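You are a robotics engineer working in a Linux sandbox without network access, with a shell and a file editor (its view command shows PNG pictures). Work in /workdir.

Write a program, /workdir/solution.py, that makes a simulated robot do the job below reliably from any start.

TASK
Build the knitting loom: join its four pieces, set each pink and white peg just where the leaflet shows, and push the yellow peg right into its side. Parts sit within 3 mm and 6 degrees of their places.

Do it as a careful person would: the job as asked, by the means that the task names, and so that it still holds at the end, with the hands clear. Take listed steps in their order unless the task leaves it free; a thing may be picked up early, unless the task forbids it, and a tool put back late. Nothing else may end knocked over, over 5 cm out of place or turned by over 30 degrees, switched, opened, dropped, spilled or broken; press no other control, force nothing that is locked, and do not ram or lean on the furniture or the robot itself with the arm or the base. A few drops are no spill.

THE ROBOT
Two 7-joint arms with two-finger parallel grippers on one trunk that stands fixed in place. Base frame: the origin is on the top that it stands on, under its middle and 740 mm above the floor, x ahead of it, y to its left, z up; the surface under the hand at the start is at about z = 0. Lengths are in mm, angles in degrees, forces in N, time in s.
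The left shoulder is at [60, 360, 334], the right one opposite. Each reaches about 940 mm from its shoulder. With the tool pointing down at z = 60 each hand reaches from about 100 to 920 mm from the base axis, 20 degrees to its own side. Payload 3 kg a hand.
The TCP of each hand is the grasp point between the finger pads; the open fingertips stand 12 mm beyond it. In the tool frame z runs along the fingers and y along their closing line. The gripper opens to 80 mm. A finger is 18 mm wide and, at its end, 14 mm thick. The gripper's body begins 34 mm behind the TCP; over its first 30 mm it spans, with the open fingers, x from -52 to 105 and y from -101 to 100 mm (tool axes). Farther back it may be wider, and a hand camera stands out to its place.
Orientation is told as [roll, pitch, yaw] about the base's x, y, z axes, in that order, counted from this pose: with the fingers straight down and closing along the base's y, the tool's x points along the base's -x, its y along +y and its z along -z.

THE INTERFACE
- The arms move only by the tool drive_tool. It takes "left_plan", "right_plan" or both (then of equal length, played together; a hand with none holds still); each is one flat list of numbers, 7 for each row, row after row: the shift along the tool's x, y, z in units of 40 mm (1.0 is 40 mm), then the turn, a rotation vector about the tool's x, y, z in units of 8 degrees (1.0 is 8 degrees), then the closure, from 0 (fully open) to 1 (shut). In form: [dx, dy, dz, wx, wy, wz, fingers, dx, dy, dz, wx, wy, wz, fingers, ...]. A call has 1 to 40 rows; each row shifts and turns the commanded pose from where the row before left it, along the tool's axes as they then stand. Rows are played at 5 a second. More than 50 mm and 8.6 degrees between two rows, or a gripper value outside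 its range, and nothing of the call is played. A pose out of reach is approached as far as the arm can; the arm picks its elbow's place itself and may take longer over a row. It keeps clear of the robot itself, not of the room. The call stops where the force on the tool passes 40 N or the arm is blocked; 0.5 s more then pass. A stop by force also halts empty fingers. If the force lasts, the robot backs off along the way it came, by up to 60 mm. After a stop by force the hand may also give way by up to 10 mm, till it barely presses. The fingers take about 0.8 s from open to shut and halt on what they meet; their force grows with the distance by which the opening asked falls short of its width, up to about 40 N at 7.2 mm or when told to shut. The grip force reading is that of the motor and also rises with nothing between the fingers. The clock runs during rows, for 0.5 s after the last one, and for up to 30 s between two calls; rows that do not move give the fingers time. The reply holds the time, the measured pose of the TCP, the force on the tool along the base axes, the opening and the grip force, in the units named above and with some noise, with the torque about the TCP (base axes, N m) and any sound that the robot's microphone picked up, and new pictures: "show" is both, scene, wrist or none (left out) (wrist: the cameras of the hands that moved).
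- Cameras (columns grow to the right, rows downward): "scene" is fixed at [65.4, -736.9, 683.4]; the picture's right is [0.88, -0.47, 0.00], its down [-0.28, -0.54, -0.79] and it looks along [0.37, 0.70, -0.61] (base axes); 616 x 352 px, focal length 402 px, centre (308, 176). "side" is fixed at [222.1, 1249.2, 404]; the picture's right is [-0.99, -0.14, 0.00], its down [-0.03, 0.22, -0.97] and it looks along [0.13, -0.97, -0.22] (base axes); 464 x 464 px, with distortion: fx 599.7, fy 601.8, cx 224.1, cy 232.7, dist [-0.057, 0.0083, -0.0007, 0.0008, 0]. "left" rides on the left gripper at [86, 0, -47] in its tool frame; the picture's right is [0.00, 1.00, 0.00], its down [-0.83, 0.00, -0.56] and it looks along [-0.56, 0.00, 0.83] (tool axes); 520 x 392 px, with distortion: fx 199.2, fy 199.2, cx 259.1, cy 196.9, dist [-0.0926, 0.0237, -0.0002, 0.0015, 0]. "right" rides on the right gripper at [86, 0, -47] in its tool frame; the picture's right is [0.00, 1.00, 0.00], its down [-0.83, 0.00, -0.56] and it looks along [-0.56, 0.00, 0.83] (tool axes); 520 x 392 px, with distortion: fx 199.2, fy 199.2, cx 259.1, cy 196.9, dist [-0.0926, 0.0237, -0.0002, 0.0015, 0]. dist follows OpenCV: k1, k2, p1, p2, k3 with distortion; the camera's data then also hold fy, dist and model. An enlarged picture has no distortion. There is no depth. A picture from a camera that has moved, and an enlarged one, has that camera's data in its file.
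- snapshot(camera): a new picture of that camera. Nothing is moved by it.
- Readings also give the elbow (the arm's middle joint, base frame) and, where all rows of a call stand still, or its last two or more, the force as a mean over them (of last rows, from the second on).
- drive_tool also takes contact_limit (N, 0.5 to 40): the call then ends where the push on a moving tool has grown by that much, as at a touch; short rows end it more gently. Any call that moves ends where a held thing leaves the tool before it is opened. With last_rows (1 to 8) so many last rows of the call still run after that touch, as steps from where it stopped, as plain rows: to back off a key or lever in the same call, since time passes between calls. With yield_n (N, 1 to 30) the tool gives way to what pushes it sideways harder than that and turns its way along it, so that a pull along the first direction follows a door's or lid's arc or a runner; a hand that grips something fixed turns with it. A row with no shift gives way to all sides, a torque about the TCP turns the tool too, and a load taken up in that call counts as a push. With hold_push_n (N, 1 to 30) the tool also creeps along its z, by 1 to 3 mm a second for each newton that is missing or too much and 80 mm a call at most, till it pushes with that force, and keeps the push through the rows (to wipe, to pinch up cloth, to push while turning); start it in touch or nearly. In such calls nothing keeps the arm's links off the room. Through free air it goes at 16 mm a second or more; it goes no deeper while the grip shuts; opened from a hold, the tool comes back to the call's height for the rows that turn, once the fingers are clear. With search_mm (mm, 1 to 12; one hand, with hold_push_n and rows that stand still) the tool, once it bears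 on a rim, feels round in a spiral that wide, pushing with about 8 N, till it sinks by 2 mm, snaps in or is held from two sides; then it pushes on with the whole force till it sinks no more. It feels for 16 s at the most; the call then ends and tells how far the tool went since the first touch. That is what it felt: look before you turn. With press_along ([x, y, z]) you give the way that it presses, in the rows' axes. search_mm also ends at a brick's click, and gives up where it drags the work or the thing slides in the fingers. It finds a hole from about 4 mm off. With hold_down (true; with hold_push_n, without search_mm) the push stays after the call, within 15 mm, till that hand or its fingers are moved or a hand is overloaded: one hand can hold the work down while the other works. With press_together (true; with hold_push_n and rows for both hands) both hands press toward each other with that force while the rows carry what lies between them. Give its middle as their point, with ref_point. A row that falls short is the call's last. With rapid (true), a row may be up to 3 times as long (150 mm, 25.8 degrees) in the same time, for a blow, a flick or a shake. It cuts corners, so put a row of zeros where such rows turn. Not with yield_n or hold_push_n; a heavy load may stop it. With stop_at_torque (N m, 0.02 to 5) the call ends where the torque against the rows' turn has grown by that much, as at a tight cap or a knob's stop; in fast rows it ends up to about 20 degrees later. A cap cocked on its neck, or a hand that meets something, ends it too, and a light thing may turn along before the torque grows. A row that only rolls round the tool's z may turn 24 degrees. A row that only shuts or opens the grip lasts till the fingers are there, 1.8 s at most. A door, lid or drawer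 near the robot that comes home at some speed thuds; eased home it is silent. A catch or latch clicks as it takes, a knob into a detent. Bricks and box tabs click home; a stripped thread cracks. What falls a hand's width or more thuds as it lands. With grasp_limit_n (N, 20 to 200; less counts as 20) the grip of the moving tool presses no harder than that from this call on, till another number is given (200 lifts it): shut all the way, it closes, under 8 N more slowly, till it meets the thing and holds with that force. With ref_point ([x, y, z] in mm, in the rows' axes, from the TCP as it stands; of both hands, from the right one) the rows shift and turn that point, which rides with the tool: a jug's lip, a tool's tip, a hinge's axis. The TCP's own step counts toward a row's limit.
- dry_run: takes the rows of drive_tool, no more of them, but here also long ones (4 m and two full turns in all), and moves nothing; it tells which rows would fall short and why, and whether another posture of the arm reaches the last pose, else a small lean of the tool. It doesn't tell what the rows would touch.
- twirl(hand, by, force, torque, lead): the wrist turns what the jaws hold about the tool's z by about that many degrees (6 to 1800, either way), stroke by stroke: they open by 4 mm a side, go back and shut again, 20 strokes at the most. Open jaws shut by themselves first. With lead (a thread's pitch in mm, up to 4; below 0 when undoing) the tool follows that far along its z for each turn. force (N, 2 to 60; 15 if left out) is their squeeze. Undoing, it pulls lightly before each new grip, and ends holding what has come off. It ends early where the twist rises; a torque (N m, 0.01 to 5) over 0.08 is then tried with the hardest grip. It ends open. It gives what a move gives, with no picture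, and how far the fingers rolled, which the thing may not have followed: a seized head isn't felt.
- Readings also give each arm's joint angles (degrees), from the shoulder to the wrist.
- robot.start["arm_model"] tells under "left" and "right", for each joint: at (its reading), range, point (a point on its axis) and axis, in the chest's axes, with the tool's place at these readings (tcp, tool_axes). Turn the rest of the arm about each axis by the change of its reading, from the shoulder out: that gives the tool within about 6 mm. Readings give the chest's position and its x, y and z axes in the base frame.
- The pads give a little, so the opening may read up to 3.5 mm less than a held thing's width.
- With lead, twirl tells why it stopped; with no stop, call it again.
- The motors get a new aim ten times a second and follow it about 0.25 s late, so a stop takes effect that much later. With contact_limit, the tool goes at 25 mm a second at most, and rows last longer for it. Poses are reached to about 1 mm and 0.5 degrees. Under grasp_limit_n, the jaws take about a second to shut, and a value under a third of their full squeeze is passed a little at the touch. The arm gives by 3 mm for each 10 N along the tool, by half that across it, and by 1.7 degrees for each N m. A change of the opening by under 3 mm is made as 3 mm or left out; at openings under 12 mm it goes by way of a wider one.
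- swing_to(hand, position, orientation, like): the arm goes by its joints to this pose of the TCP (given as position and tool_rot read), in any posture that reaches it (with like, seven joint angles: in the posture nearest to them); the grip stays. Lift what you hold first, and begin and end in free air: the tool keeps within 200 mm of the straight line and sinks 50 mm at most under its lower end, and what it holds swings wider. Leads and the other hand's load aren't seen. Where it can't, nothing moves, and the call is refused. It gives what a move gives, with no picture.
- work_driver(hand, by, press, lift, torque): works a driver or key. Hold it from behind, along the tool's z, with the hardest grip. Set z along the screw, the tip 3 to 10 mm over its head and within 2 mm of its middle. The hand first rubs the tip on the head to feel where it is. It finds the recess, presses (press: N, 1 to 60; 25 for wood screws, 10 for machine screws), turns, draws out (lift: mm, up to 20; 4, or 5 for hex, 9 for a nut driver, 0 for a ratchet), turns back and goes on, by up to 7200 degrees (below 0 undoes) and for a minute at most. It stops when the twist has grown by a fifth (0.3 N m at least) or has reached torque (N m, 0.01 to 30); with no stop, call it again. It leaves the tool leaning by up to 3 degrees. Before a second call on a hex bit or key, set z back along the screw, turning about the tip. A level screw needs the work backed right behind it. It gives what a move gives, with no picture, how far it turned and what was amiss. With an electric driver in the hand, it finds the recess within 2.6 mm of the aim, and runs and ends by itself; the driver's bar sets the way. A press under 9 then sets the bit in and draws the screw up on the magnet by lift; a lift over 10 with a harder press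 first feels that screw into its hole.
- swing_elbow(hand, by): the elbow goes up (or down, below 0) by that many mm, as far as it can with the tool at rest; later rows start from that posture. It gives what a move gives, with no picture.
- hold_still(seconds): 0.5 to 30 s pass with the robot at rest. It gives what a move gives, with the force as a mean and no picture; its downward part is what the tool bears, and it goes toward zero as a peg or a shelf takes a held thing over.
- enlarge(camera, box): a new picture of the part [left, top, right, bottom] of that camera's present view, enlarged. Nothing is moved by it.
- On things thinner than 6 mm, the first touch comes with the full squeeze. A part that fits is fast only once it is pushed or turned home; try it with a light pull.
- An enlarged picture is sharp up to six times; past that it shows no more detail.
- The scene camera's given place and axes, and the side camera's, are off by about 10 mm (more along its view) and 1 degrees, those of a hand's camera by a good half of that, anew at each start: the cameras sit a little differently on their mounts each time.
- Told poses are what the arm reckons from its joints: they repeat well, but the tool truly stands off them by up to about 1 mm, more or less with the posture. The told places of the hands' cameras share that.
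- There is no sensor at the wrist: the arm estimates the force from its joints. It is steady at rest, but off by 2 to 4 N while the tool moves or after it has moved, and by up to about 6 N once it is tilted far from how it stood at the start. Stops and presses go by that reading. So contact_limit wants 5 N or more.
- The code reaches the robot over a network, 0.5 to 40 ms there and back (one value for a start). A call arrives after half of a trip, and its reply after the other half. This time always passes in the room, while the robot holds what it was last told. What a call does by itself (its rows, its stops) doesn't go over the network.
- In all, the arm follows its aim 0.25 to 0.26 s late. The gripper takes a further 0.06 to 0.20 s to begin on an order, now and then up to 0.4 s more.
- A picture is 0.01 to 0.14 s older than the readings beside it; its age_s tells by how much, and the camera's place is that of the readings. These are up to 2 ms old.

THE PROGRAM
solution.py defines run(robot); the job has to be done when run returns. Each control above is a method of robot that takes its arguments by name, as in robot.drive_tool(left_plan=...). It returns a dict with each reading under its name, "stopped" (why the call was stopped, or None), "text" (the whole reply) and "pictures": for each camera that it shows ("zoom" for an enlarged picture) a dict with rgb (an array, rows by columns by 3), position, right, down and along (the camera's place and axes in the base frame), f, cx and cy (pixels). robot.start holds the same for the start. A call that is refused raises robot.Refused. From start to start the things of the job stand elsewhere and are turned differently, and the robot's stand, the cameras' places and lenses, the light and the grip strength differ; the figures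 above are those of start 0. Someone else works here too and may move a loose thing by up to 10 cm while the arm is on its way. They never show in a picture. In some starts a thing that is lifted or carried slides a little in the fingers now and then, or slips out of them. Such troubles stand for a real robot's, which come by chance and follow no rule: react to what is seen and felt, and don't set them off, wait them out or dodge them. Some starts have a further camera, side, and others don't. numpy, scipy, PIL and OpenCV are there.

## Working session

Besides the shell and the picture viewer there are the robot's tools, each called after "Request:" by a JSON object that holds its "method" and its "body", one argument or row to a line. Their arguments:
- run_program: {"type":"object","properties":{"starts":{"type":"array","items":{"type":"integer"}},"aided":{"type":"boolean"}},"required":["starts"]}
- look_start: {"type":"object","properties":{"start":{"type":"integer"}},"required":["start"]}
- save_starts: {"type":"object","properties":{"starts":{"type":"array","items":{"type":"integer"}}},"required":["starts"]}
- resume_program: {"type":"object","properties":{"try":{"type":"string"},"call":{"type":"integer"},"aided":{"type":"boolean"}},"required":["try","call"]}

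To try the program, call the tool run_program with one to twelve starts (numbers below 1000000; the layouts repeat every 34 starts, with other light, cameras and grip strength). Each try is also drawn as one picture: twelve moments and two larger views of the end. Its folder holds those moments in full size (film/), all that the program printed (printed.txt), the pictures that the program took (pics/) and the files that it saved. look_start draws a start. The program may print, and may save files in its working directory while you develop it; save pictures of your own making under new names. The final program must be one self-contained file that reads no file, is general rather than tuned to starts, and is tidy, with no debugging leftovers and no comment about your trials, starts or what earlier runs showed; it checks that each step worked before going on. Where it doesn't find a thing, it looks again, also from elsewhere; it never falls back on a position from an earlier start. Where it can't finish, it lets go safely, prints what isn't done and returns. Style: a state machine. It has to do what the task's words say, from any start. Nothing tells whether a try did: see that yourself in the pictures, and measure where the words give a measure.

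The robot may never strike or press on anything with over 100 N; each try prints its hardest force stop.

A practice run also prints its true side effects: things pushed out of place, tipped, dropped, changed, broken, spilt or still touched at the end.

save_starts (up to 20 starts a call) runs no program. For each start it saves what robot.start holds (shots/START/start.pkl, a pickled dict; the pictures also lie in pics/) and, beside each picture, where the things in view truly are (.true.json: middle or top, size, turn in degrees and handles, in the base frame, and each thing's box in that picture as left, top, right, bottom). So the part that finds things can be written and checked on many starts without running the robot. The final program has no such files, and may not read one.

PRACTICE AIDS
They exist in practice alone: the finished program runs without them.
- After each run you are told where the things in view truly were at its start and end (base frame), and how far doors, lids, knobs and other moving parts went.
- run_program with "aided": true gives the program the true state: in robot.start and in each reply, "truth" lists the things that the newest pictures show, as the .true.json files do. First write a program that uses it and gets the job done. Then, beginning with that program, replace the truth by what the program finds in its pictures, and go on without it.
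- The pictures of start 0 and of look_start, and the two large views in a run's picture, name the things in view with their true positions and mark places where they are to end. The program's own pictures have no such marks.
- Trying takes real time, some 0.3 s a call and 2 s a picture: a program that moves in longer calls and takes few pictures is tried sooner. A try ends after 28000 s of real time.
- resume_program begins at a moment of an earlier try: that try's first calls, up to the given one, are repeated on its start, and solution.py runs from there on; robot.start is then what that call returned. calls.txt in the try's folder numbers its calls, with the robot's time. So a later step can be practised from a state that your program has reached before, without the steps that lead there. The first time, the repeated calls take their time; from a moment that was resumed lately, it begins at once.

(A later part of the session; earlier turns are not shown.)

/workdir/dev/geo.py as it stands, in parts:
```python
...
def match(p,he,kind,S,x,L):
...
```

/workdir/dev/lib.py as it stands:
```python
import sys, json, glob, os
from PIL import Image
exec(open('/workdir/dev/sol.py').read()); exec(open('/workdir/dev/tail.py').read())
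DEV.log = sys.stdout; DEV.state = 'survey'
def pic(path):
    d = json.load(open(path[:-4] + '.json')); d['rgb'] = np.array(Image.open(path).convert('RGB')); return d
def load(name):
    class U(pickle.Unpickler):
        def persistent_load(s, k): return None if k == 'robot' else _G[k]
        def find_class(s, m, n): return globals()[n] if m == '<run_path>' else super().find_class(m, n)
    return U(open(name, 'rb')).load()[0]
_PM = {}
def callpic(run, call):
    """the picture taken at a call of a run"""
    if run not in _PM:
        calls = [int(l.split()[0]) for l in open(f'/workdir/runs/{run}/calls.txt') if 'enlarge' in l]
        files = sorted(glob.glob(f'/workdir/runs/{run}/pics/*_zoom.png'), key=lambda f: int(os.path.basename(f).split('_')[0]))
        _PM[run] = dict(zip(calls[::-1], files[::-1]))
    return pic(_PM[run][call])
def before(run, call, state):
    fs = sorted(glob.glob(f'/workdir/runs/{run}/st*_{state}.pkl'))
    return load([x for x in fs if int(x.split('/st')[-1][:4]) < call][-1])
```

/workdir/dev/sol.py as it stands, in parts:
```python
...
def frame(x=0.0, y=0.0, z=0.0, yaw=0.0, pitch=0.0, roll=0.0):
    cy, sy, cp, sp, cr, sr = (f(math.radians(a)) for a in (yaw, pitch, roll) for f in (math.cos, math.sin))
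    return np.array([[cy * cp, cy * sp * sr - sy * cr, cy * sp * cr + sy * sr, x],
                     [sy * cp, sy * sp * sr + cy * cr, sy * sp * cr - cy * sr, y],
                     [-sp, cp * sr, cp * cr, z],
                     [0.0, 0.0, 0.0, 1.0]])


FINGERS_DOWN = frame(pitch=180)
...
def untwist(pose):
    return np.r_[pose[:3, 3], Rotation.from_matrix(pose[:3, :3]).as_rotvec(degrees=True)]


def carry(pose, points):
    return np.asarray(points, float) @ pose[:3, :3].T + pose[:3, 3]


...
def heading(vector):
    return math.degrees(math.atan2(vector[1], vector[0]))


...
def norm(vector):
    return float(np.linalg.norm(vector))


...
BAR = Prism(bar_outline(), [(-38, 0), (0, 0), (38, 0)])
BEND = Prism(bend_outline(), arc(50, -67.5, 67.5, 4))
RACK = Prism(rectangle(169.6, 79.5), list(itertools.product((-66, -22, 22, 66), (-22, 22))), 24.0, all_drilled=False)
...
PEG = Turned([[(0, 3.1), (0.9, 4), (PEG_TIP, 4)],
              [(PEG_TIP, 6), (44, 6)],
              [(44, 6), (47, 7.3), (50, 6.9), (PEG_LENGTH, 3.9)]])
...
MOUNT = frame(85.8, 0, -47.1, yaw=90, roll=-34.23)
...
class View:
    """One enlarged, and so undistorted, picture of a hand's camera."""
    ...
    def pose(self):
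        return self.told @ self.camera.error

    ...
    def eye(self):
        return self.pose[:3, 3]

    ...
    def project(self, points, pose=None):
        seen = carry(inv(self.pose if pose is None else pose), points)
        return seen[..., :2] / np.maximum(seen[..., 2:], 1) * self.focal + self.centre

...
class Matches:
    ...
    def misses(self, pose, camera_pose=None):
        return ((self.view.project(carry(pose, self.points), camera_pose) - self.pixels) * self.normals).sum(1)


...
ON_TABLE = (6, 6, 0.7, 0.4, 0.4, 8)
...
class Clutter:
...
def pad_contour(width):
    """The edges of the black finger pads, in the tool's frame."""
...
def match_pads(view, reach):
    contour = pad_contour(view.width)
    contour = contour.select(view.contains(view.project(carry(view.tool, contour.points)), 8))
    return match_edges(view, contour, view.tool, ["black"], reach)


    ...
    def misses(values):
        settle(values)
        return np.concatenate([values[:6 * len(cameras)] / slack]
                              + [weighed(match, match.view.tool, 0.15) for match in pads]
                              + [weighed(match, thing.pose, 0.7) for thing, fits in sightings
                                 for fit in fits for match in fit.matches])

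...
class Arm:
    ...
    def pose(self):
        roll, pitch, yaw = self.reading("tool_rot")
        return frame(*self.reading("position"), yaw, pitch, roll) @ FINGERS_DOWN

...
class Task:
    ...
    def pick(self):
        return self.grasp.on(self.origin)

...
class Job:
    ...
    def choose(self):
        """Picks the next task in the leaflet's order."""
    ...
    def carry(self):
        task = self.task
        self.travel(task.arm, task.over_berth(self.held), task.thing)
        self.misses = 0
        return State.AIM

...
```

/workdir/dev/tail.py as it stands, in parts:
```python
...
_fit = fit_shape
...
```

View /tmp/m.png

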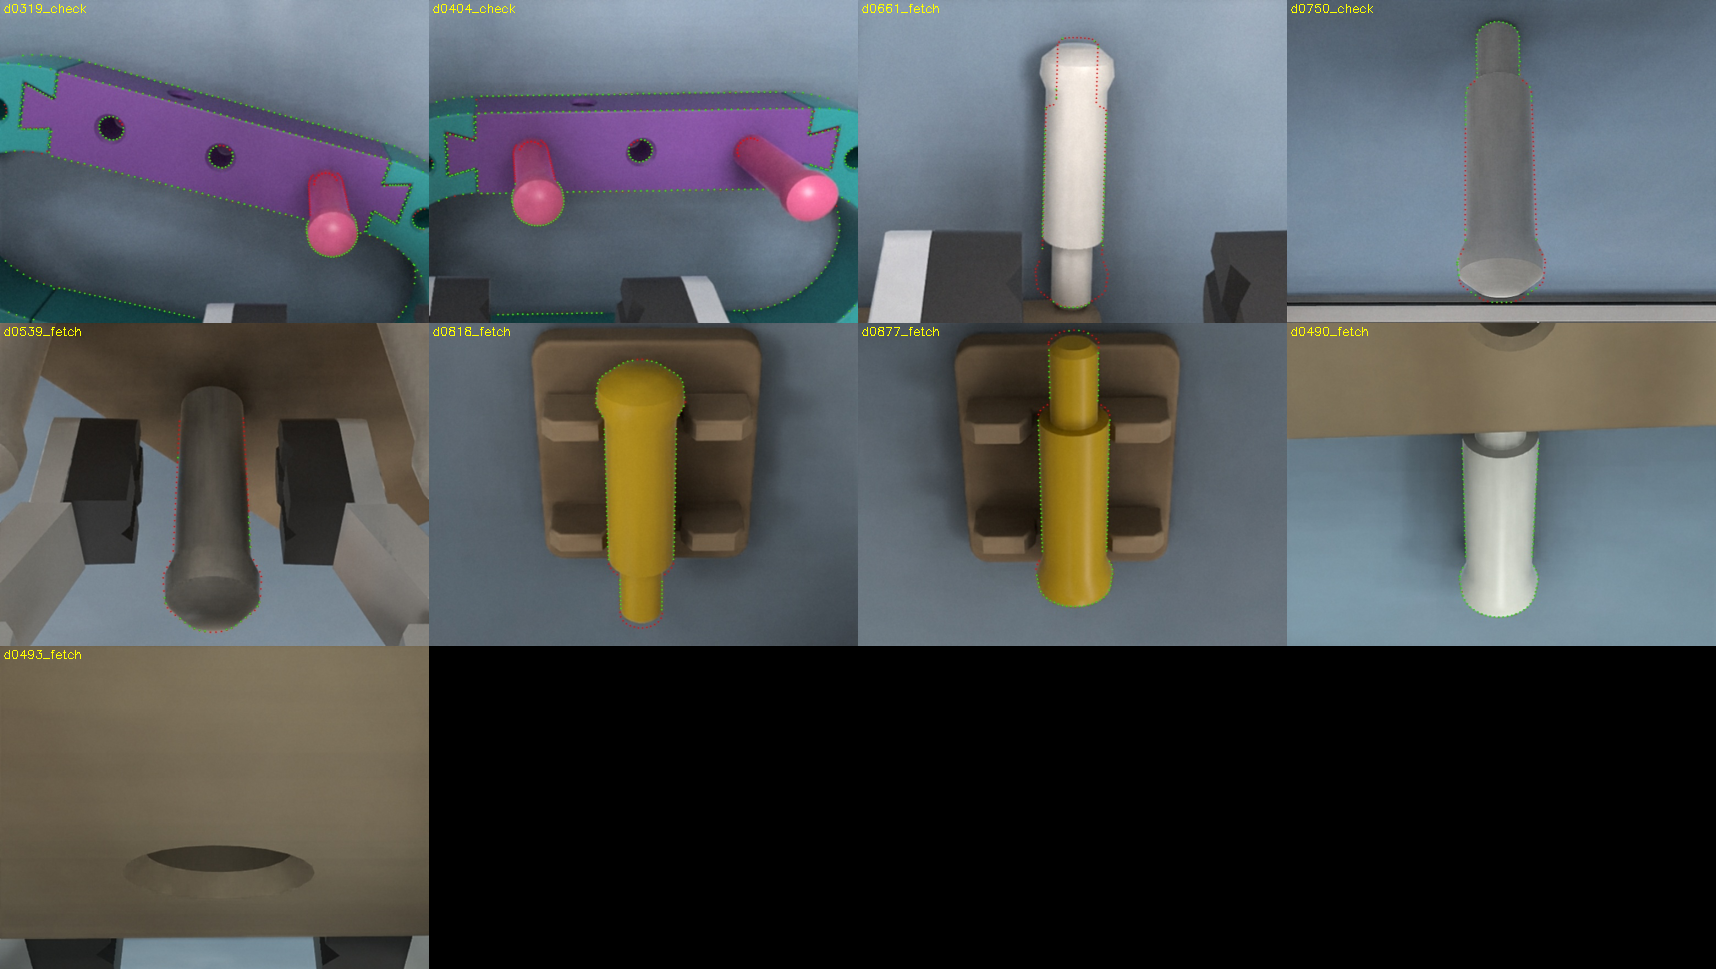

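```bash
cd /workdir && cat > dev/a4.py <<'E'
exec(open('/workdir/dev/lib.py').read())
ims=[]
import re
for run in ('037_start57','037_start37','037_start44','037_start48','037_start63','037_start56'):
  calls=[int(m) for m in re.findall(r'fit (\d+) T yellow r 6', ''.join(l for a,l in zip(open(f'/workdir/runs/{run}/log.txt').readlines(), open(f'/workdir/runs/{run}/log.txt').readlines()[1:]) if a.startswith('FETCH')))]
  for call in calls[:2]:
    job=before(run,call,'fetch'); t=job.task
    v=View(callpic(run,call), t.arm.camera, 26)
    f1=_fit(PEG,['yellow'],t.origin,[v],ON_TABLE,6)
    f2=_fit(PEG,['yellow'],t.origin,[v],(6,6,5,.4,.4,8),6)
    print(run,call,untwist(t.arm.camera.error),'origin z',t.origin[2,3].round(1),round(f1.quality,2),round(f2.quality,2),'z',carry(f1.pose,[0,0,28])[2].round(1),carry(f2.pose,[0,0,28])[2].round(1),'diff',carry(inv(f1.pose),f2.pose[:3,3]))
    S=1.0
    a=cv2.resize(v.rgb[...,::-1],None,fx=S,fy=S); a=np.uint8(255*(a/255)**0.7)
    for f,col in ((f1,(0,0,255)),(f2,(0,255,0))):
        fl=frame(*carry(f.pose,[0,0,28]),heading(f.pose[:3,2]))
        for x in (-9,9):
            p=v.project(carry(fl,[[x,-22,0.5],[x,22,0.5]]))*S; cv2.line(a,tuple(np.int32(p[0])),tuple(np.int32(p[1])),col,1)
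    ims.append(a[:,100:-100])
while len(ims)%5: ims.append(ims[0]*0)
cv2.imwrite('/tmp/m.png',np.vstack([np.hstack(ims[i:i+5]) for i in range(0,len(ims),5)]))
E
python3 dev/a4.py
```

```text
037_start57 818 [  0.49   1.11 -14.65   0.33  -0.28  -0.13] origin z 14.8 0.81 1.0 z 14.7 12.2 diff [ 2.8  -0.   -1.27]
037_start57 877 [  0.49   1.11 -14.65   0.33  -0.28  -0.13] origin z 15.4 0.83 0.96 z 14.5 11.4 diff [3.16 0.   2.44]
037_start37 669 [ 1.52 -5.17  3.99  0.17  0.1  -0.47] origin z 16.3 0.99 0.99 z 16.2 16.2 diff [ 0.01 -0.   -0.02]
037_start37 697 [ 1.52 -5.17  3.99  0.17  0.1  -0.47] origin z 12.5 0.39 0.62 z 11.6 9.4 diff [ 2.16 -0.12 -4.53]
037_start44 612 [-1.63 -8.8   1.21  0.31 -0.09 -0.16] origin z 15.7 0.99 1.0 z 15.9 16.0 diff [-0.02  0.    0.03]
037_start48 663 [ 0.42 -2.08  1.38  0.31 -0.24 -0.11] origin z 15.9 1.0 1.0 z 16.2 16.4 diff [-0.09 -0.    0.08]
037_start63 569 [-4.78 -0.23 -8.93 -0.13 -0.49 -0.01] origin z 16.8 1.0 1.0 z 16.3 16.0 diff [ 0.17 -0.01 -0.14]
037_start56 831 [-9.54  4.35  4.33 -0.3   0.48 -0.1 ] origin z 16.1 1.0 1.0 z 16.5 16.7 diff [-0.14  0.01  0.1 ]
```

View /tmp/m.png

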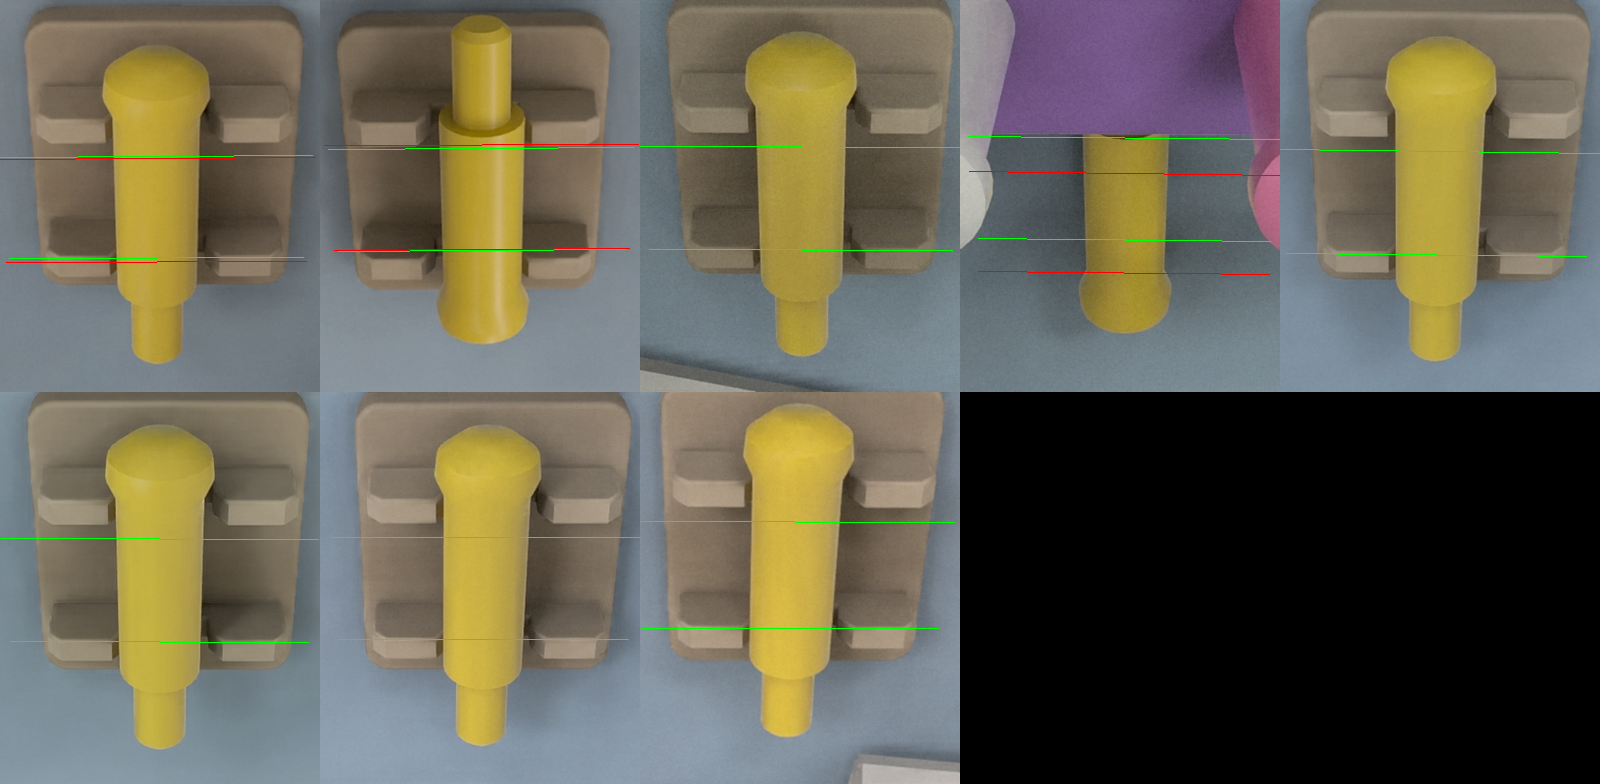

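```bash
cd /workdir && python3 dev/sum.py 037_start57 | cut -c1-100 | head -34; sed -n 1,60p runs/037_start57/log.txt | cut -c1-150 | grep -v "^[A-Z]" | head -40
```

```text
== 037_start57

   found {'purple_f': 1, 'teal_f': 3, 'wood_f': 3, 'pink': 7, 'white': 7, 'yellow': 1} lying 0 seate
   site [360.  60.] -75.0
  56 purple bar r c0.5 L-0/-0 
  76 right bend l c0.5 L-0/-0 e ok 1.26
 114 teal bend>spot r c6.9 L40/40 
 132 left bend r c0.1 L-0/0 e ok 2.33
 156 teal bar r c1.4 L15/13 (gap 0.14)e ok 2.31
 186 pink peg 1 l c0.3 L0/0 e ok 0.65
 212 pink peg 4 l c0.3 L0/-0 ee ok 0.3
 244 pink peg 6 l c0.7 L0/0 e ok 0.51
 267 pink peg 5 l c0.7 L-0/0 e ok 0.29
 289 pink peg 7 l c0.6 L0/1 eeeeee ok 0.23
 353 pink peg 3 l c3.3 L-15/-15 e ok 0.51
 377 pink peg 2 l c3.4 L-15/-15 e ok 0.23
 401 white peg 4 r c0.3 L0/-0 e ok 1.31
 427 white peg 5 r c0.3 L-0/0 eeeeeee ok 0.67
 505 white peg 3 r c0.8 L0/-0 e ok 0.63d
 529 white peg 1 r c1.0 L-0/0 
   !! FETCH call 533 TROUBLE the white peg is not where it was
   found {'wood_f': 3, 'teal_f': 3, 'purple_f': 1, 'pink': 7, 'white': 7, 'yellow': 1} lying 0 seate
 592 white peg 7 r c0.9 L-0/-0 e ok 0.6
 622 white peg 2 r c1.1 L-0/1 eee ok 0.35
 664 white peg 1 r c1.0 L-0/-0 eee ok 1.77
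 716 white peg>spot r c3.4 L30/30 
 732 white peg 6 r c0.5 L0/-0 eeeeeee ok 0.39
 813 yellow peg r c3.9 L0/-1 
   !! FETCH call 814 TROUBLE the right hand did not arrive: stopped in row 5 (right hand): the force
   found {'wood_f': 3, 'teal_f': 3, 'purple_f': 1, 'pink': 7, 'white': 7, 'yellow': 1} lying 0 seate
 873 yellow peg r c5.1 L-0/-0 
   !! FETCH call 874 TROUBLE the right hand did not arrive: stopped in row 5 (right hand): the force
   found {'wood_f': 3, 'teal_f': 3, 'purple_f': 1, 'pink': 7, 'white': 7, 'yellow': 1} lying 0 seate
 932 yellow peg r c3.9 L-0/-0 
  found {'purple_f': 1, 'teal_f': 3, 'wood_f': 3, 'pink': 7, 'white': 7, 'yellow': 1} lying 0 seated 0
      fit 56 P purple r 6 q 0.57 n 277 [-1.53 -0.93 -1.59] [0.26 0.46 0.12]
  side hole contrast 0.29
  site [360.  60.] -75.0
  task purple bar [  74. -696.    0.] -> purple bar [312.  47.   0.] right cost 0.52 pick [-88. 336.  14. 164.  -0.   0.] put [ 58. 479.  14.  47.  -0
      fit 60 P purple r 6 q 0.98 n 233 [ 1.97  0.39 -3.79] [-0.45  0.23  0.04]
      fit 63 P purple r 3 q 0.49 n 192 [ 0.59  0.35 -2.7 ] [ 0.1  -0.21 -0.28]
      fit 67 P purple r 9 q 0.96 n 181 [-1.18  0.07  4.28] [-0.14  0.13 -0.58]
      fit 71 P purple r 9.05 q 0.97 n 219 [ 0.91 -0.08  3.75] [-0.53  0.75  0.03]
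      fit 73 P purple r 6 q 0.97 n 233 [ 0.43 -1.66 -3.67] [-0.5  -0.06 -0.03]
      fit 76 P purple r 6 q 0.64 n 277 [-1.42 -1.22 -2.03] [0.15 0.56 0.2 ]
  side hole contrast 0.35
  task teal bend [ 316. -380.    0.] -> right bend [373.   2.   0.] left cost 0.45 pick [ -68.  752.   14. -142.   -0.    0.] put [-53. 505.  14.  38.
      fit 83 P teal r 6 q 0.94 n 226 [ 1.48 -0.22  0.18] [-0.16  0.05  0.04]
      fit 86 P teal r 3 q 0.85 n 162 [-0.   -0.3   0.09] [-0.13  0.11  0.11]
      fit 89 P teal r 9 q 0.74 n 152 [-0.16  0.11 -0.14] [-0.17 -0.04 -0.54]
      fit 89 G purple r 8 q 0.95 n 175 [1.13 0.49 0.31] [ 0.07  0.47 -0.18]
      fit 89 G purple r 2 q 0.95 n 175 [ 0.15 -0.03  0.31] [0.06 0.47 0.  ]
      fit 91 P teal r 2 q 0.69 n 95 [-0.16 -0.42 -0.33] [ 0.55 -0.36  0.06]
      fit 91 G purple r 2.5 q 0.98 n 90 [0.1  0.08 0.37] [-0.09  0.58 -0.07]
    meas [ 0.78  0.09 25.46 -0.08 -0.73 -0.36] F [ 0.1 -0.2  0.1] w 30.9
      fit 93 P teal r 2 q 0.73 n 92 [-0.11 -0.23 -0.21] [ 0.29 -0.18 -0.2 ]
      fit 93 G purple r 2.5 q 0.96 n 89 [ 0.33 -0.21  0.17] [-0.26  0.56 -0.15]
    meas [-0.96 -0.46 24.52 -0.21  0.24  0.55] F [ 1.  -0.5  0.8] w 30.9
      fit 95 P teal r 2 q 0.72 n 93 [-0.17 -0.29 -0.29] [ 0.42 -0.32 -0.13]
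      fit 95 G purple r 2.5 q 0.97 n 91 [0.01 0.17 0.28] [-0.02  0.58  0.19]
    meas [ 0.71  0.06 25.23  0.34 -0.6  -0.2 ] F [ 1.  -0.6  0.4] w 30.9
      fit 97 P teal r 2 q 0.71 n 96 [-0.09 -0.37 -0.33] [ 0.4  -0.32  0.03]
      fit 97 G purple r 2.5 q 0.98 n 89 [ 0.22 -0.03  0.36] [-0.07  0.6   0.01]
    meas [-0.27 -0.05 25.    0.22 -0.01 -0.35] F [ 0.7 -0.1 -0.4] w 30.9
      fit 99 P teal r 2 q 0.75 n 92 [-0.07 -0.32 -0.22] [ 0.24 -0.18  0.02]
      fit 99 G purple r 2.5 q 0.93 n 89 [ 0.37 -0.11  0.21] [-0.09  0.59 -0.07]
    meas [-0.67 -0.57 24.21 -0.36  0.11  0.22] F [ 0.5 -0.6 -0.1] w 30.9
      fit 101 P teal r 2 q 0.78 n 109 [-0.04 -0.04 -0.07] [ 0.01  0.02 -0.37]
      fit 101 G purple r 2.5 q 0.97 n 89 [0.05 0.12 0.59] [-0.12  0.63 -0.01]
    meas [-0.79  0.04 13.72 -0.34  0.43  0.65] F [ 0.1  1.  -0.4] w 30.9
      fit 102 P teal r 2 q 0.79 n 110 [ 0.12 -0.02 -0.16] [-0.15  0.09 -0.41]
      fit 102 G purple r 2.5 q 0.97 n 89 [0.26 0.06 0.44] [-0.19  0.57 -0.11]
    meas [-1.03 -0.15 13.92 -0.37  0.69  0.8 ] F [ 0.1  1.  -0.4] w 30.9
      fit 104 P teal r 2 q 0.76 n 109 [ 0.06 -0.02 -0.07] [-0.07  0.09 -0.4 ]
```

```bash
cd /workdir && cat > dev/a5.py <<'E'
exec(open('/workdir/dev/lib.py').read())
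import re
ims=[]
for run in ('037_start57','037_start63','037_start44'):
  L=open(f'/workdir/runs/{run}/log.txt').readlines()
  seen=set()
  for i,l in enumerate(L):
    m=re.search(r'fit (\d+) T \w+ r 3 ',l)
    if m:
      call=int(m[1]); job=before(run,call,'fetch'); t=job.task
      if t.arm.name in seen: continue
      seen.add(t.arm.name)
      v=View(callpic(run,call), t.arm.camera, 24)
      print(run,call,t.arm.name,untwist(t.arm.camera.error), t.arm.lens)
      a=cv2.resize(v.rgb[...,::-1],None,fx=1.1,fy=1.1); a=np.uint8(255*(a/255)**0.6)
      for p in v.project(carry(v.tool,pad_contour(24).points)): cv2.circle(a,tuple(np.int32((p+.5)*1.1-.5)),1,(0,0,255),-1)
      cv2.putText(a,run[-2:]+t.arm.name,(5,20),0,0.7,(0,255,255))
      ims.append(a)
while len(ims)%3: ims.append(ims[0]*0)
cv2.imwrite('/tmp/m.png',np.vstack([np.hstack(ims[i:i+3]) for i in range(0,len(ims),3)]))
E
python3 dev/a5.py
```

```text
037_start57 196 left [ 3.77 -3.31 -6.56 -0.7  -0.06 -0.25] {'f': 199.2, 'cx': 259.1, 'cy': 196.9, 'dist': array([-0.09,  0.02, -0.  ,  0.  ,  0.  ])}
037_start57 410 right [  0.49   1.11 -14.65   0.33  -0.28  -0.13] {'f': 199.2, 'cx': 259.1, 'cy': 196.9, 'dist': array([-0.09,  0.02, -0.  ,  0.  ,  0.  ])}
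037_start63 198 right [-4.78 -0.23 -8.93 -0.13 -0.49 -0.01] {'f': 199.2, 'cx': 259.1, 'cy': 196.9, 'dist': array([-0.09,  0.02, -0.  ,  0.  ,  0.  ])}
037_start44 203 left [ 4.46 -1.91 -7.17 -0.35 -0.1   0.05] {'f': 199.2, 'cx': 259.1, 'cy': 196.9, 'dist': array([-0.09,  0.02, -0.  ,  0.  ,  0.  ])}
037_start44 416 right [-1.63 -8.8   1.21  0.31 -0.09 -0.16] {'f': 199.2, 'cx': 259.1, 'cy': 196.9, 'dist': array([-0.09,  0.02, -0.  ,  0.  ,  0.  ])}
```

View /tmp/m.png

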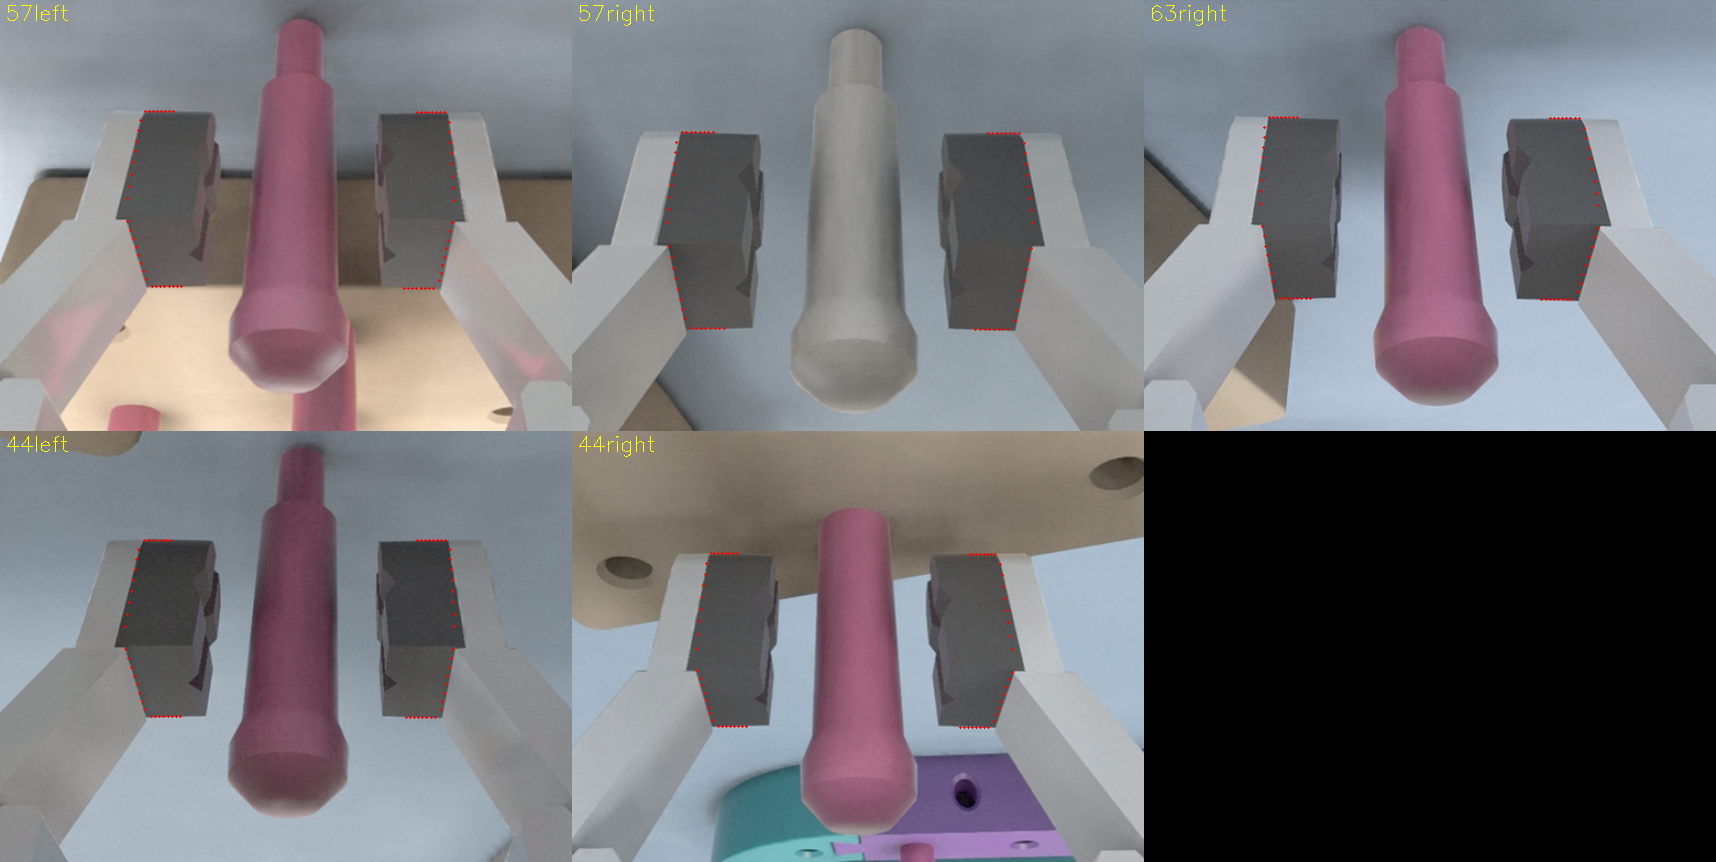

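```bash
cd /workdir && cat > dev/a6.py <<'E'
exec(open('/workdir/dev/lib.py').read())
run=sys.argv[1]
job=before(run,60,'choose')
calls=[int(l.split()[0]) for l in open(f'/workdir/runs/{run}/calls.txt') if 'enlarge' in l][:36]
arms=job.rig.arms
views=[View(callpic(run,c), arms[0 if k<20 else 1].camera, 80) for k,c in enumerate(calls)]
flats=[t for t in job.things if t.shape in (BAR,BEND,RACK)]
print([untwist(a.camera.error) for a in arms])
for t in flats:
    for k,v in enumerate(views):
        f=_fit(t.shape,[t.colour],t.pose,[v],(6,6,6,.4,.4,5),14)
        n=sum(m.sought for m in f.matches)
        if n>80: print(t.colour,t.shape is BEND,k,'RL'[k>=20],'q',round(f.quality,2),n,f.pose[:3,3]-t.pose[:3,3], 'dist', round(norm(v.eye-t.place)))
for k,v in enumerate(views):
    m=match_pads(v,2.5)
    if len(m.points): print(k,len(m.points),np.abs(m.misses(v.tool)).mean().round(2), end='; ')
E
python3 dev/a6.py 037_start57
```

```text
[array([  0.49,   1.11, -14.65,   0.33,  -0.28,  -0.13]), array([ 3.77, -3.31, -6.56, -0.7 , -0.06, -0.25])]
purple False 0 R q 0.96 109 [ 1.55  0.63 -3.6 ] dist 471
purple False 2 R q 0.97 108 [ 1.17  1.23 -4.97] dist 471
purple False 4 R q 0.94 288 [ 0.99  0.21 -3.66] dist 527
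purple False 8 R q 0.97 288 [ 0.79  0.32 -0.91] dist 624
teal True 1 R q 0.97 294 [ 1.32  2.78 -3.84] dist 605
teal True 5 R q 0.99 283 [ 0.27  1.66 -3.79] dist 526
teal True 9 R q 0.84 279 [-0.36  0.14 -4.21] dist 477
teal True 12 R q 0.91 263 [-0.12 -0.02 -2.48] dist 487
teal True 16 R q 0.98 276 [ 0.88 -1.8  -3.19] dist 547
teal True 30 L q 0.97 264 [ 0.08 -1.7  -1.3 ] dist 743
teal True 34 L q 0.99 278 [ 1.24 -1.79 -2.14] dist 645
teal True 0 R q 0.89 220 [-0.13  0.91 -2.81] dist 497
teal True 1 R q 0.91 195 [-0.4   1.13 -3.14] dist 497
teal True 4 R q 0.97 275 [-0.5   0.22 -2.2 ] dist 515
teal True 8 R q 0.98 274 [-1.45 -0.38 -1.79] dist 559
teal True 12 R q 0.97 180 [-1.45 -0.36 -1.31] dist 610
teal False 1 R q 0.99 290 [ 1.17  1.32 -3.65] dist 554
teal False 5 R q 0.92 260 [ 0.59  0.7  -4.2 ] dist 483
teal False 8 R q 0.78 278 [-0.02 -0.47 -3.24] dist 474
teal False 10 R q 0.72 107 [-0.23 -0.05 -1.62] dist 474
teal False 12 R q 0.83 288 [-0.11 -0.4  -2.32] dist 533
teal False 16 R q 1.0 180 [ 0.86 -1.94 -1.54] dist 623
teal False 30 L q 1.0 109 [0.5  0.07 0.83] dist 846
teal False 34 L q 0.87 83 [ 1.5  -2.19 -1.37] dist 740
wood False 5 R q 0.72 253 [-0.23  5.35 -5.98] dist 603
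wood False 9 R q 0.76 339 [ 0.13  0.07 -0.77] dist 541
wood False 13 R q 0.82 262 [-0.08  0.04 -2.14] dist 495
wood False 16 R q 0.92 233 [ 0.02 -0.51 -1.66] dist 488
wood False 17 R q 0.9 131 [ 1.04 -1.02 -1.88] dist 488
wood False 28 L q 0.85 152 [-1.11 -1.45 -1.56] dist 663
wood False 30 L q 0.92 221 [-0.77 -1.02 -1.31] dist 663
wood False 34 L q 0.95 261 [ 0.19  0.84 -0.03] dist 556
wood False 3 R q 0.71 290 [ 2.47 -2.04 -6.98] dist 524
wood False 6 R q 0.93 303 [ 0.61 -1.7  -4.36] dist 519
wood False 8 R q 0.89 186 [-0.29 -3.99 -5.21] dist 615
wood False 10 R q 0.87 186 [ 0.04 -3.59 -4.87] dist 615
wood False 12 R q 0.7 172 [-0.24 -3.63 -2.82] dist 750
2 32 0.2; 3 32 0.29; 6 32 0.25; 7 31 0.27; 10 32 0.22; 11 32 0.26; 14 30 0.26; 15 30 0.34; 18 32 0.19; 19 32 0.24; 22 32 0.18; 23 32 0.2; 26 32 0.2; 27 32 0.2; 30 32 0.17; 31 32 0.23; 34 32 0.15; 35 32 0.2; 
```

```bash
cd /workdir && cat > dev/a7.py <<'E'
exec(open('/workdir/dev/lib.py').read())
import re
for d in sorted(glob.glob('/workdir/runs/03[07]*')):
    L=open(d+'/log.txt').read().splitlines(); z={'right':[],'left':[]}; arm=None; st=''
    for l in L:
        if l.startswith('  task'): arm='right' if ' right cost' in l else 'left'
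        if re.match('[A-Z_]+ call',l): st=l.split()[0]
        m=re.search(r'fit (\d+) ([PG]) (\S+) r (6|8) q (\S+) n (\d+) \[(.*?)\]',l)
        if m and arm and st in('FETCH','CHECK','AIM') and float(m[5])>0.8: z[arm].append(float(m[7].split()[2]))
    f=sorted(glob.glob(d+'/st*choose.pkl'))
    try: job=load(f[0]); e=[untwist(a.camera.error).round(1) for a in job.rig.arms]
    except Exception as x: e=''
    print(d.split('/')[-1],{k:(round(float(np.median(v)),1),round(float(np.std(v)),1),len(v)) for k,v in z.items() if v},e)
for c in ('0820','0879','0938'):
    j=load(f'/workdir/runs/037_start57/st{c}_recover.pkl'); a=j.task.arm
    print(a.pose[:3,3], j.task.pick[:3,3], untwist(a.drift), j.rig.readings['chest position'])
E
python3 dev/a7.py; cat runs/037_start57/pics/000_right.json; echo; cat runs/037_start57/pics/000_left.json
```

```text
030_start11 {'right': (-1.0, 0.5, 11), 'left': (0.2, 0.4, 10)} [array([-2.7, -4.9, -1.3, -0.5,  0.4, -0.2]), array([-1.8,  1.2, -4.1, -0.1, -0.3, -0.4])]
030_start25 {'right': (-0.1, 0.4, 16), 'left': (-0.1, 0.4, 7)} [array([  1. ,   0.3, -11.1,  -0.2,   0.3,  -1.1]), array([ 8. ,  1.3,  6. , -0.5, -0.1,  0. ])]
030_start4 {'right': (-0.8, 0.3, 12), 'left': (0.2, 0.1, 5)} [array([  0.7,  -4.6, -14.3,  -1. ,  -0.4,  -0.4]), array([-0.5,  0.5,  6.4, -0.2, -0.1,  0.2])]
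030_start9 {} [array([-4.2, -6.5, -4.2, -0.2,  0.5, -0.6]), array([ 2.1,  2.9,  0.5, -0.3,  0.4,  0. ])]
037_start37 {'right': (-0.2, 0.2, 22), 'left': (0.2, 0.2, 17)} [array([ 1.5, -5.2,  4. ,  0.2,  0.1, -0.5]), array([-0.9, -2.6, -2.9,  0.4, -0.4,  0.2])]
037_start41 {} [array([-5.2, -6.4, -5.3, -0. ,  0. ,  0.2]), array([-0.9,  4.8, -1.3, -0.3,  0.2, -0. ])]
037_start43 {'right': (-0.4, 0.2, 20), 'left': (0.1, 0.3, 15)} [array([ 2.8, -3.1,  7. , -0. , -0.3, -0.2]), array([-2.3,  4.4,  2.5, -0.2,  0.4,  0.3])]
037_start44 {'right': (-0.5, 0.2, 21), 'left': (0.1, 0.2, 24)} [array([-1.6, -8.8,  1.2,  0.3, -0.1, -0.2]), array([ 4.5, -1.9, -7.2, -0.3, -0.1,  0. ])]
037_start48 {'right': (-0.3, 0.3, 33), 'left': (0.2, 0.3, 6)} [array([ 0.4, -2.1,  1.4,  0.3, -0.2, -0.1]), array([-3. , -4. , -4.2, -0.9,  0.3, -0.5])]
037_start56 {'right': (-0.5, 0.1, 2), 'left': (0.1, 0.2, 42)} [array([-3.4, -1.1,  3.6, -0. ,  0.1, -0.5]), array([-9.5,  4.3,  4.3, -0.3,  0.5, -0.1])]
037_start57 {'right': (-3.7, 0.8, 13), 'left': (0.1, 0.2, 22)} [array([  0.5,   1.1, -14.6,   0.3,  -0.3,  -0.1]), array([ 3.8, -3.3, -6.6, -0.7, -0.1, -0.3])]
037_start63 {'right': (-0.1, 0.2, 33), 'left': (0.2, 0.2, 6)} [array([-4.8, -0.2, -8.9, -0.1, -0.5, -0. ]), array([-3.6,  5.2,  2.6,  0.5,  0.4, -0.7])]
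[ 393.9 -594.2   27.8] [ 396.09 -594.55   21.58] [-2.32  0.96  2.93 -0.06 -0.07 -0.01] [0.1, 0.0, 334.0]
[ 399.1 -596.3   28.3] [ 396.1  -594.35   21.39] [ 1.91 -2.    3.87  0.01 -0.04  0.05] [0.1, 0.0, 334.0]
[ 393.1 -593.5   28.3] [ 395.98 -594.6    22.04] [-2.39  1.02  3.67  0.02 -0.08 -0.01] [0.1, 0.0, 334.0]
{"position": [-14.3, -779.5, 394.6], "right": [0.0004, 1.0, 0.0004], "down": [0.8271, -0.0006, 0.5619], "along": [0.5619, 0.0001, -0.8271], "f": 199.2, "cx": 259.1, "cy": 196.9, "fy": 199.2, "dist": [-0.0926, 0.0237, -0.0002, 0.0015, 0], "model": "radial", "age_s": 0.046}
{"position": [524.0, -74.0, 349.8], "right": [0.0004, 1.0, 0.0009], "down": [0.8272, -0.0008, 0.562], "along": [0.562, 0.0005, -0.8272], "f": 199.2, "cx": 259.1, "cy": 196.9, "fy": 199.2, "dist": [-0.0926, 0.0237, -0.0002, 0.0015, 0], "model": "radial", "age_s": 0.045}
```

```bash
cd /workdir && cat > dev/a8.py <<'E'
exec(open('/workdir/dev/lib.py').read())
for s in sorted(os.listdir('/workdir/shots'),key=int):
    st=pickle.load(open(f'/workdir/shots/{s}/start.pkl','rb')); out=[]
    for h in ('right','left'):
        r,p,y=st[h+'_tool_rot']; T=frame(*st[h+'_position'],y,p,r)@FINGERS_DOWN
        P=st['pictures'][h]; C=np.eye(4); C[:3,:3]=np.c_[P['right'],P['down'],P['along']]; C[:3,3]=P['position']
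        M=inv(T)@C; out.append(np.r_[M[:3,3]-MOUNT[:3,3],untwist(inv(MOUNT)@M)[3:]].round(1)); out.append((P['f'],P['rgb'].shape[:2]))
    print(s,*out)
E
python3 dev/a8.py; cat > dev/a9.py <<'E'
exec(open('/workdir/dev/lib.py').read())
for d in sorted(glob.glob('/workdir/runs/037*')):
    out={'right':[],'left':[]}
    for f in sorted(glob.glob(d+'/st*carry.pkl')):
        j=load(f); a=j.task.arm
        out[a.name].append(untwist(inv(a.pose)@a.drift@a.pose))
    print(d[-2:],[(k,np.mean(v,0).round(1),np.std(v,0)[:3].round(1)) for k,v in out.items() if v])
E
python3 dev/a9.py
```

```text
0 [-0.   0.7 -0.1 -0.   0.  -0. ] (199.2, (392, 520)) [ 0.5  0.1 -0.3  0.  -0.  -0. ] (199.2, (392, 520))
1 [-0.3  0.4  0.3  0.   0.  -0. ] (199.2, (392, 520)) [ 0.   0.3 -0.6  0.   0.1 -0. ] (199.2, (392, 520))
2 [-0.2 -0.4  0.2 -0.  -0.   0. ] (199.2, (392, 520)) [-0.4  0.  -0.4 -0.1  0.   0.1] (199.2, (392, 520))
3 [0.4 0.5 0.2 0.2 0.  0. ] (199.2, (392, 520)) [ 0.2  0.1 -0.3  0.1  0.   0. ] (199.2, (392, 520))
4 [-0.3 -0.8  0.5  0.   0.1  0. ] (199.2, (392, 520)) [-0.1  0.1 -0.4  0.1  0.   0. ] (199.2, (392, 520))
5 [ 0.5  0.   0.2 -0.   0.1  0. ] (199.2, (392, 520)) [-0.1 -0.1 -0.1  0.   0.1  0. ] (199.2, (392, 520))
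6 [-0.6  0.1  0.1  0.  -0.  -0. ] (199.2, (392, 520)) [ 0.1  0.3 -0.3 -0.   0.  -0. ] (199.2, (392, 520))
7 [ 0.4  0.5  0.4 -0.  -0.   0. ] (199.2, (392, 520)) [ 0.4 -0.3 -0.4 -0.  -0.   0. ] (199.2, (392, 520))
8 [ 0.2 -0.5  0.3  0.  -0.1  0. ] (199.2, (392, 520)) [ 0.1 -0.1 -0.2  0.  -0.1  0. ] (199.2, (392, 520))
9 [-0.4  0.5  0.4  0.1  0.   0.1] (199.2, (392, 520)) [ 0.1  0.2 -0.4  0.   0.   0.1] (199.2, (392, 520))
10 [-0.   0.5  0.4 -0.  -0.1  0. ] (199.2, (392, 520)) [ 0.3  0.  -0.3  0.  -0.   0. ] (199.2, (392, 520))
11 [-0.2  0.4  0.1  0.1 -0.1  0.2] (199.2, (392, 520)) [-0.1  0.1 -0.4  0.  -0.1  0.1] (199.2, (392, 520))
12 [-0.5  0.2  0.3  0.1  0.1  0. ] (199.2, (392, 520)) [-0.2  0.2  0.   0.   0.   0. ] (199.2, (392, 520))
13 [-0.4  0.2  0.2  0.   0.   0.2] (199.2, (392, 520)) [-0.3  0.4 -0.3 -0.   0.   0.2] (199.2, (392, 520))
14 [-0.6  0.   0.1 -0.  -0.   0. ] (199.2, (392, 520)) [-0.3  0.3 -0.2 -0.1  0.  -0. ] (199.2, (392, 520))
15 [-0.3 -0.6  0.3 -0.   0.   0.1] (199.2, (392, 520)) [-0.2 -0.  -0.3 -0.  -0.   0. ] (199.2, (392, 520))
16 [ 0.4  0.2  0.1  0.1 -0.  -0.1] (199.2, (392, 520)) [ 0.5  0.1 -0.4  0.1 -0.  -0.1] (199.2, (392, 520))
17 [-0.5  0.4  0.1  0.1  0.  -0.1] (199.2, (392, 520)) [ 0.1 -0.2 -0.5  0.   0.1 -0.2] (199.2, (392, 520))
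18 [-0.4 -0.4  0.2 -0.  -0.  -0. ] (199.2, (392, 520)) [-0.1 -0.  -0.5  0.1  0.1  0. ] (199.2, (392, 520))
19 [-0.1 -0.5  0.4  0.1 -0.1  0. ] (199.2, (392, 520)) [-0.2  0.  -0.3  0.1 -0.1  0. ] (199.2, (392, 520))
20 [-0.6 -0.   0.5 -0.1  0.  -0. ] (199.2, (392, 520)) [-0.3  0.1 -0.3 -0.1 -0.   0. ] (199.2, (392, 520))
21 [ 0.6 -0.4  0.4  0.1  0.   0.1] (199.2, (392, 520)) [ 0.  -0.3 -0.5  0.   0.   0.1] (199.2, (392, 520))
22 [ 0.6 -0.3  0.1 -0.1  0.   0. ] (199.2, (392, 520)) [-0.  -0.4 -0.1  0.   0.1  0. ] (199.2, (392, 520))
23 [ 3.4 -0.4  2.6 -0.1  0.   0. ] (199.2, (392, 520)) [ 0.1 -0.1 -0.4 -0.  -0.   0.1] (199.2, (392, 520))
24 [-0.2  0.6  0.5  0.  -0.  -0.1] (199.2, (392, 520)) [ 0.1  0.4 -0.2  0.1 -0.  -0.1] (199.2, (392, 520))
25 [-0.3 -0.3  0.7  0.  -0.   0. ] (199.2, (392, 520)) [ 0.  -0.2 -0.4  0.  -0.   0.1] (199.2, (392, 520))
26 [-0.4  0.3  0.1  0.   0.  -0. ] (199.2, (392, 520)) [-0.2 -0.1 -0.1  0.1  0.1 -0.1] (199.2, (392, 520))
27 [ 0.5  0.4  0.5  0.   0.1 -0.1] (199.2, (392, 520)) [ 0.3 -0.1 -0.4  0.   0.1 -0.1] (199.2, (392, 520))
28 [ 0.3  0.3  0.1  0.  -0.   0. ] (199.2, (392, 520)) [ 0.1  0.2 -0.3  0.  -0.   0. ] (199.2, (392, 520))
29 [ 0.7 -0.1  0.2  0.1  0.1  0.1] (199.2, (392, 520)) [ 0.  -0.3 -0.3  0.1  0.1  0. ] (199.2, (392, 520))
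30 [-0.1 -0.5 -0.2 -0.1 -0.   0. ] (199.2, (392, 520)) [-0.2  0.  -0.4 -0.  -0.   0. ] (199.2, (392, 520))
31 [0.3 0.3 0.2 0.  0.  0. ] (199.2, (392, 520)) [ 0.5 -0.1 -0.3  0.   0.   0.1] (199.2, (392, 520))
32 [ 0.3 -0.4  0.1 -0.   0.  -0. ] (199.2, (392, 520)) [ 0.2  0.  -0.2  0.  -0.  -0. ] (199.2, (392, 520))
33 [ 0.5 -0.4  0.2 -0.   0.   0.1] (199.2, (392, 520)) [-0.  -0.2 -0.2 -0.  -0.   0.1] (199.2, (392, 520))
37 [('right', array([ 0. ,  0.1, -0.2, -0. , -0. ,  0.1]), array([0.4, 0.3, 0.2])), ('left', array([ 0. ,  0. ,  0.1, -0. , -0. ,  0.1]), array([0.2, 0.3, 0.2]))]
41 []
43 [('right', array([-0. , -0.2, -0.2, -0. , -0. , -0.1]), array([0.3, 0.3, 0.2])), ('left', array([-0.2,  0.3,  0.4, -0. ,  0.1, -0.1]), array([0.2, 0.1, 0.2]))]
44 [('right', array([ 0.1,  0.5, -0.3, -0. , -0. , -0. ]), array([0.4, 0.3, 0.1])), ('left', array([ 0.2, -0.2,  0.3, -0. ,  0. , -0. ]), array([0.2, 0.3, 0.2]))]
48 [('right', array([-0.2,  0.2, -0.3,  0. ,  0. , -0.1]), array([0.3, 0.4, 0.1])), ('left', array([ 0.1,  0. ,  0.1,  0. , -0.1, -0.1]), array([0. , 0.3, 0. ]))]
56 [('right', array([-0.2,  0.1, -0.1, -0.1, -0.1,  0. ]), array([0.4, 0.3, 0. ])), ('left', array([ 0. , -0.3,  0.3,  0. ,  0. ,  0.1]), array([0.2, 0.2, 0.2]))]
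57 [('right', array([ 2.6, -0.3, -4. , -0. , -0. , -0. ]), array([0.3, 0.2, 0.2])), ('left', array([-0.1,  0.1,  0.3, -0. ,  0. , -0. ]), array([0.3, 0.2, 0.1]))]
63 [('right', array([-0.2,  0.5, -0.2, -0. , -0. , -0. ]), array([0.5, 0.3, 0.2])), ('left', array([-0.1, -0. , -0.2,  0. ,  0. , -0.1]), array([0.1, 0.2, 0.2]))]
```

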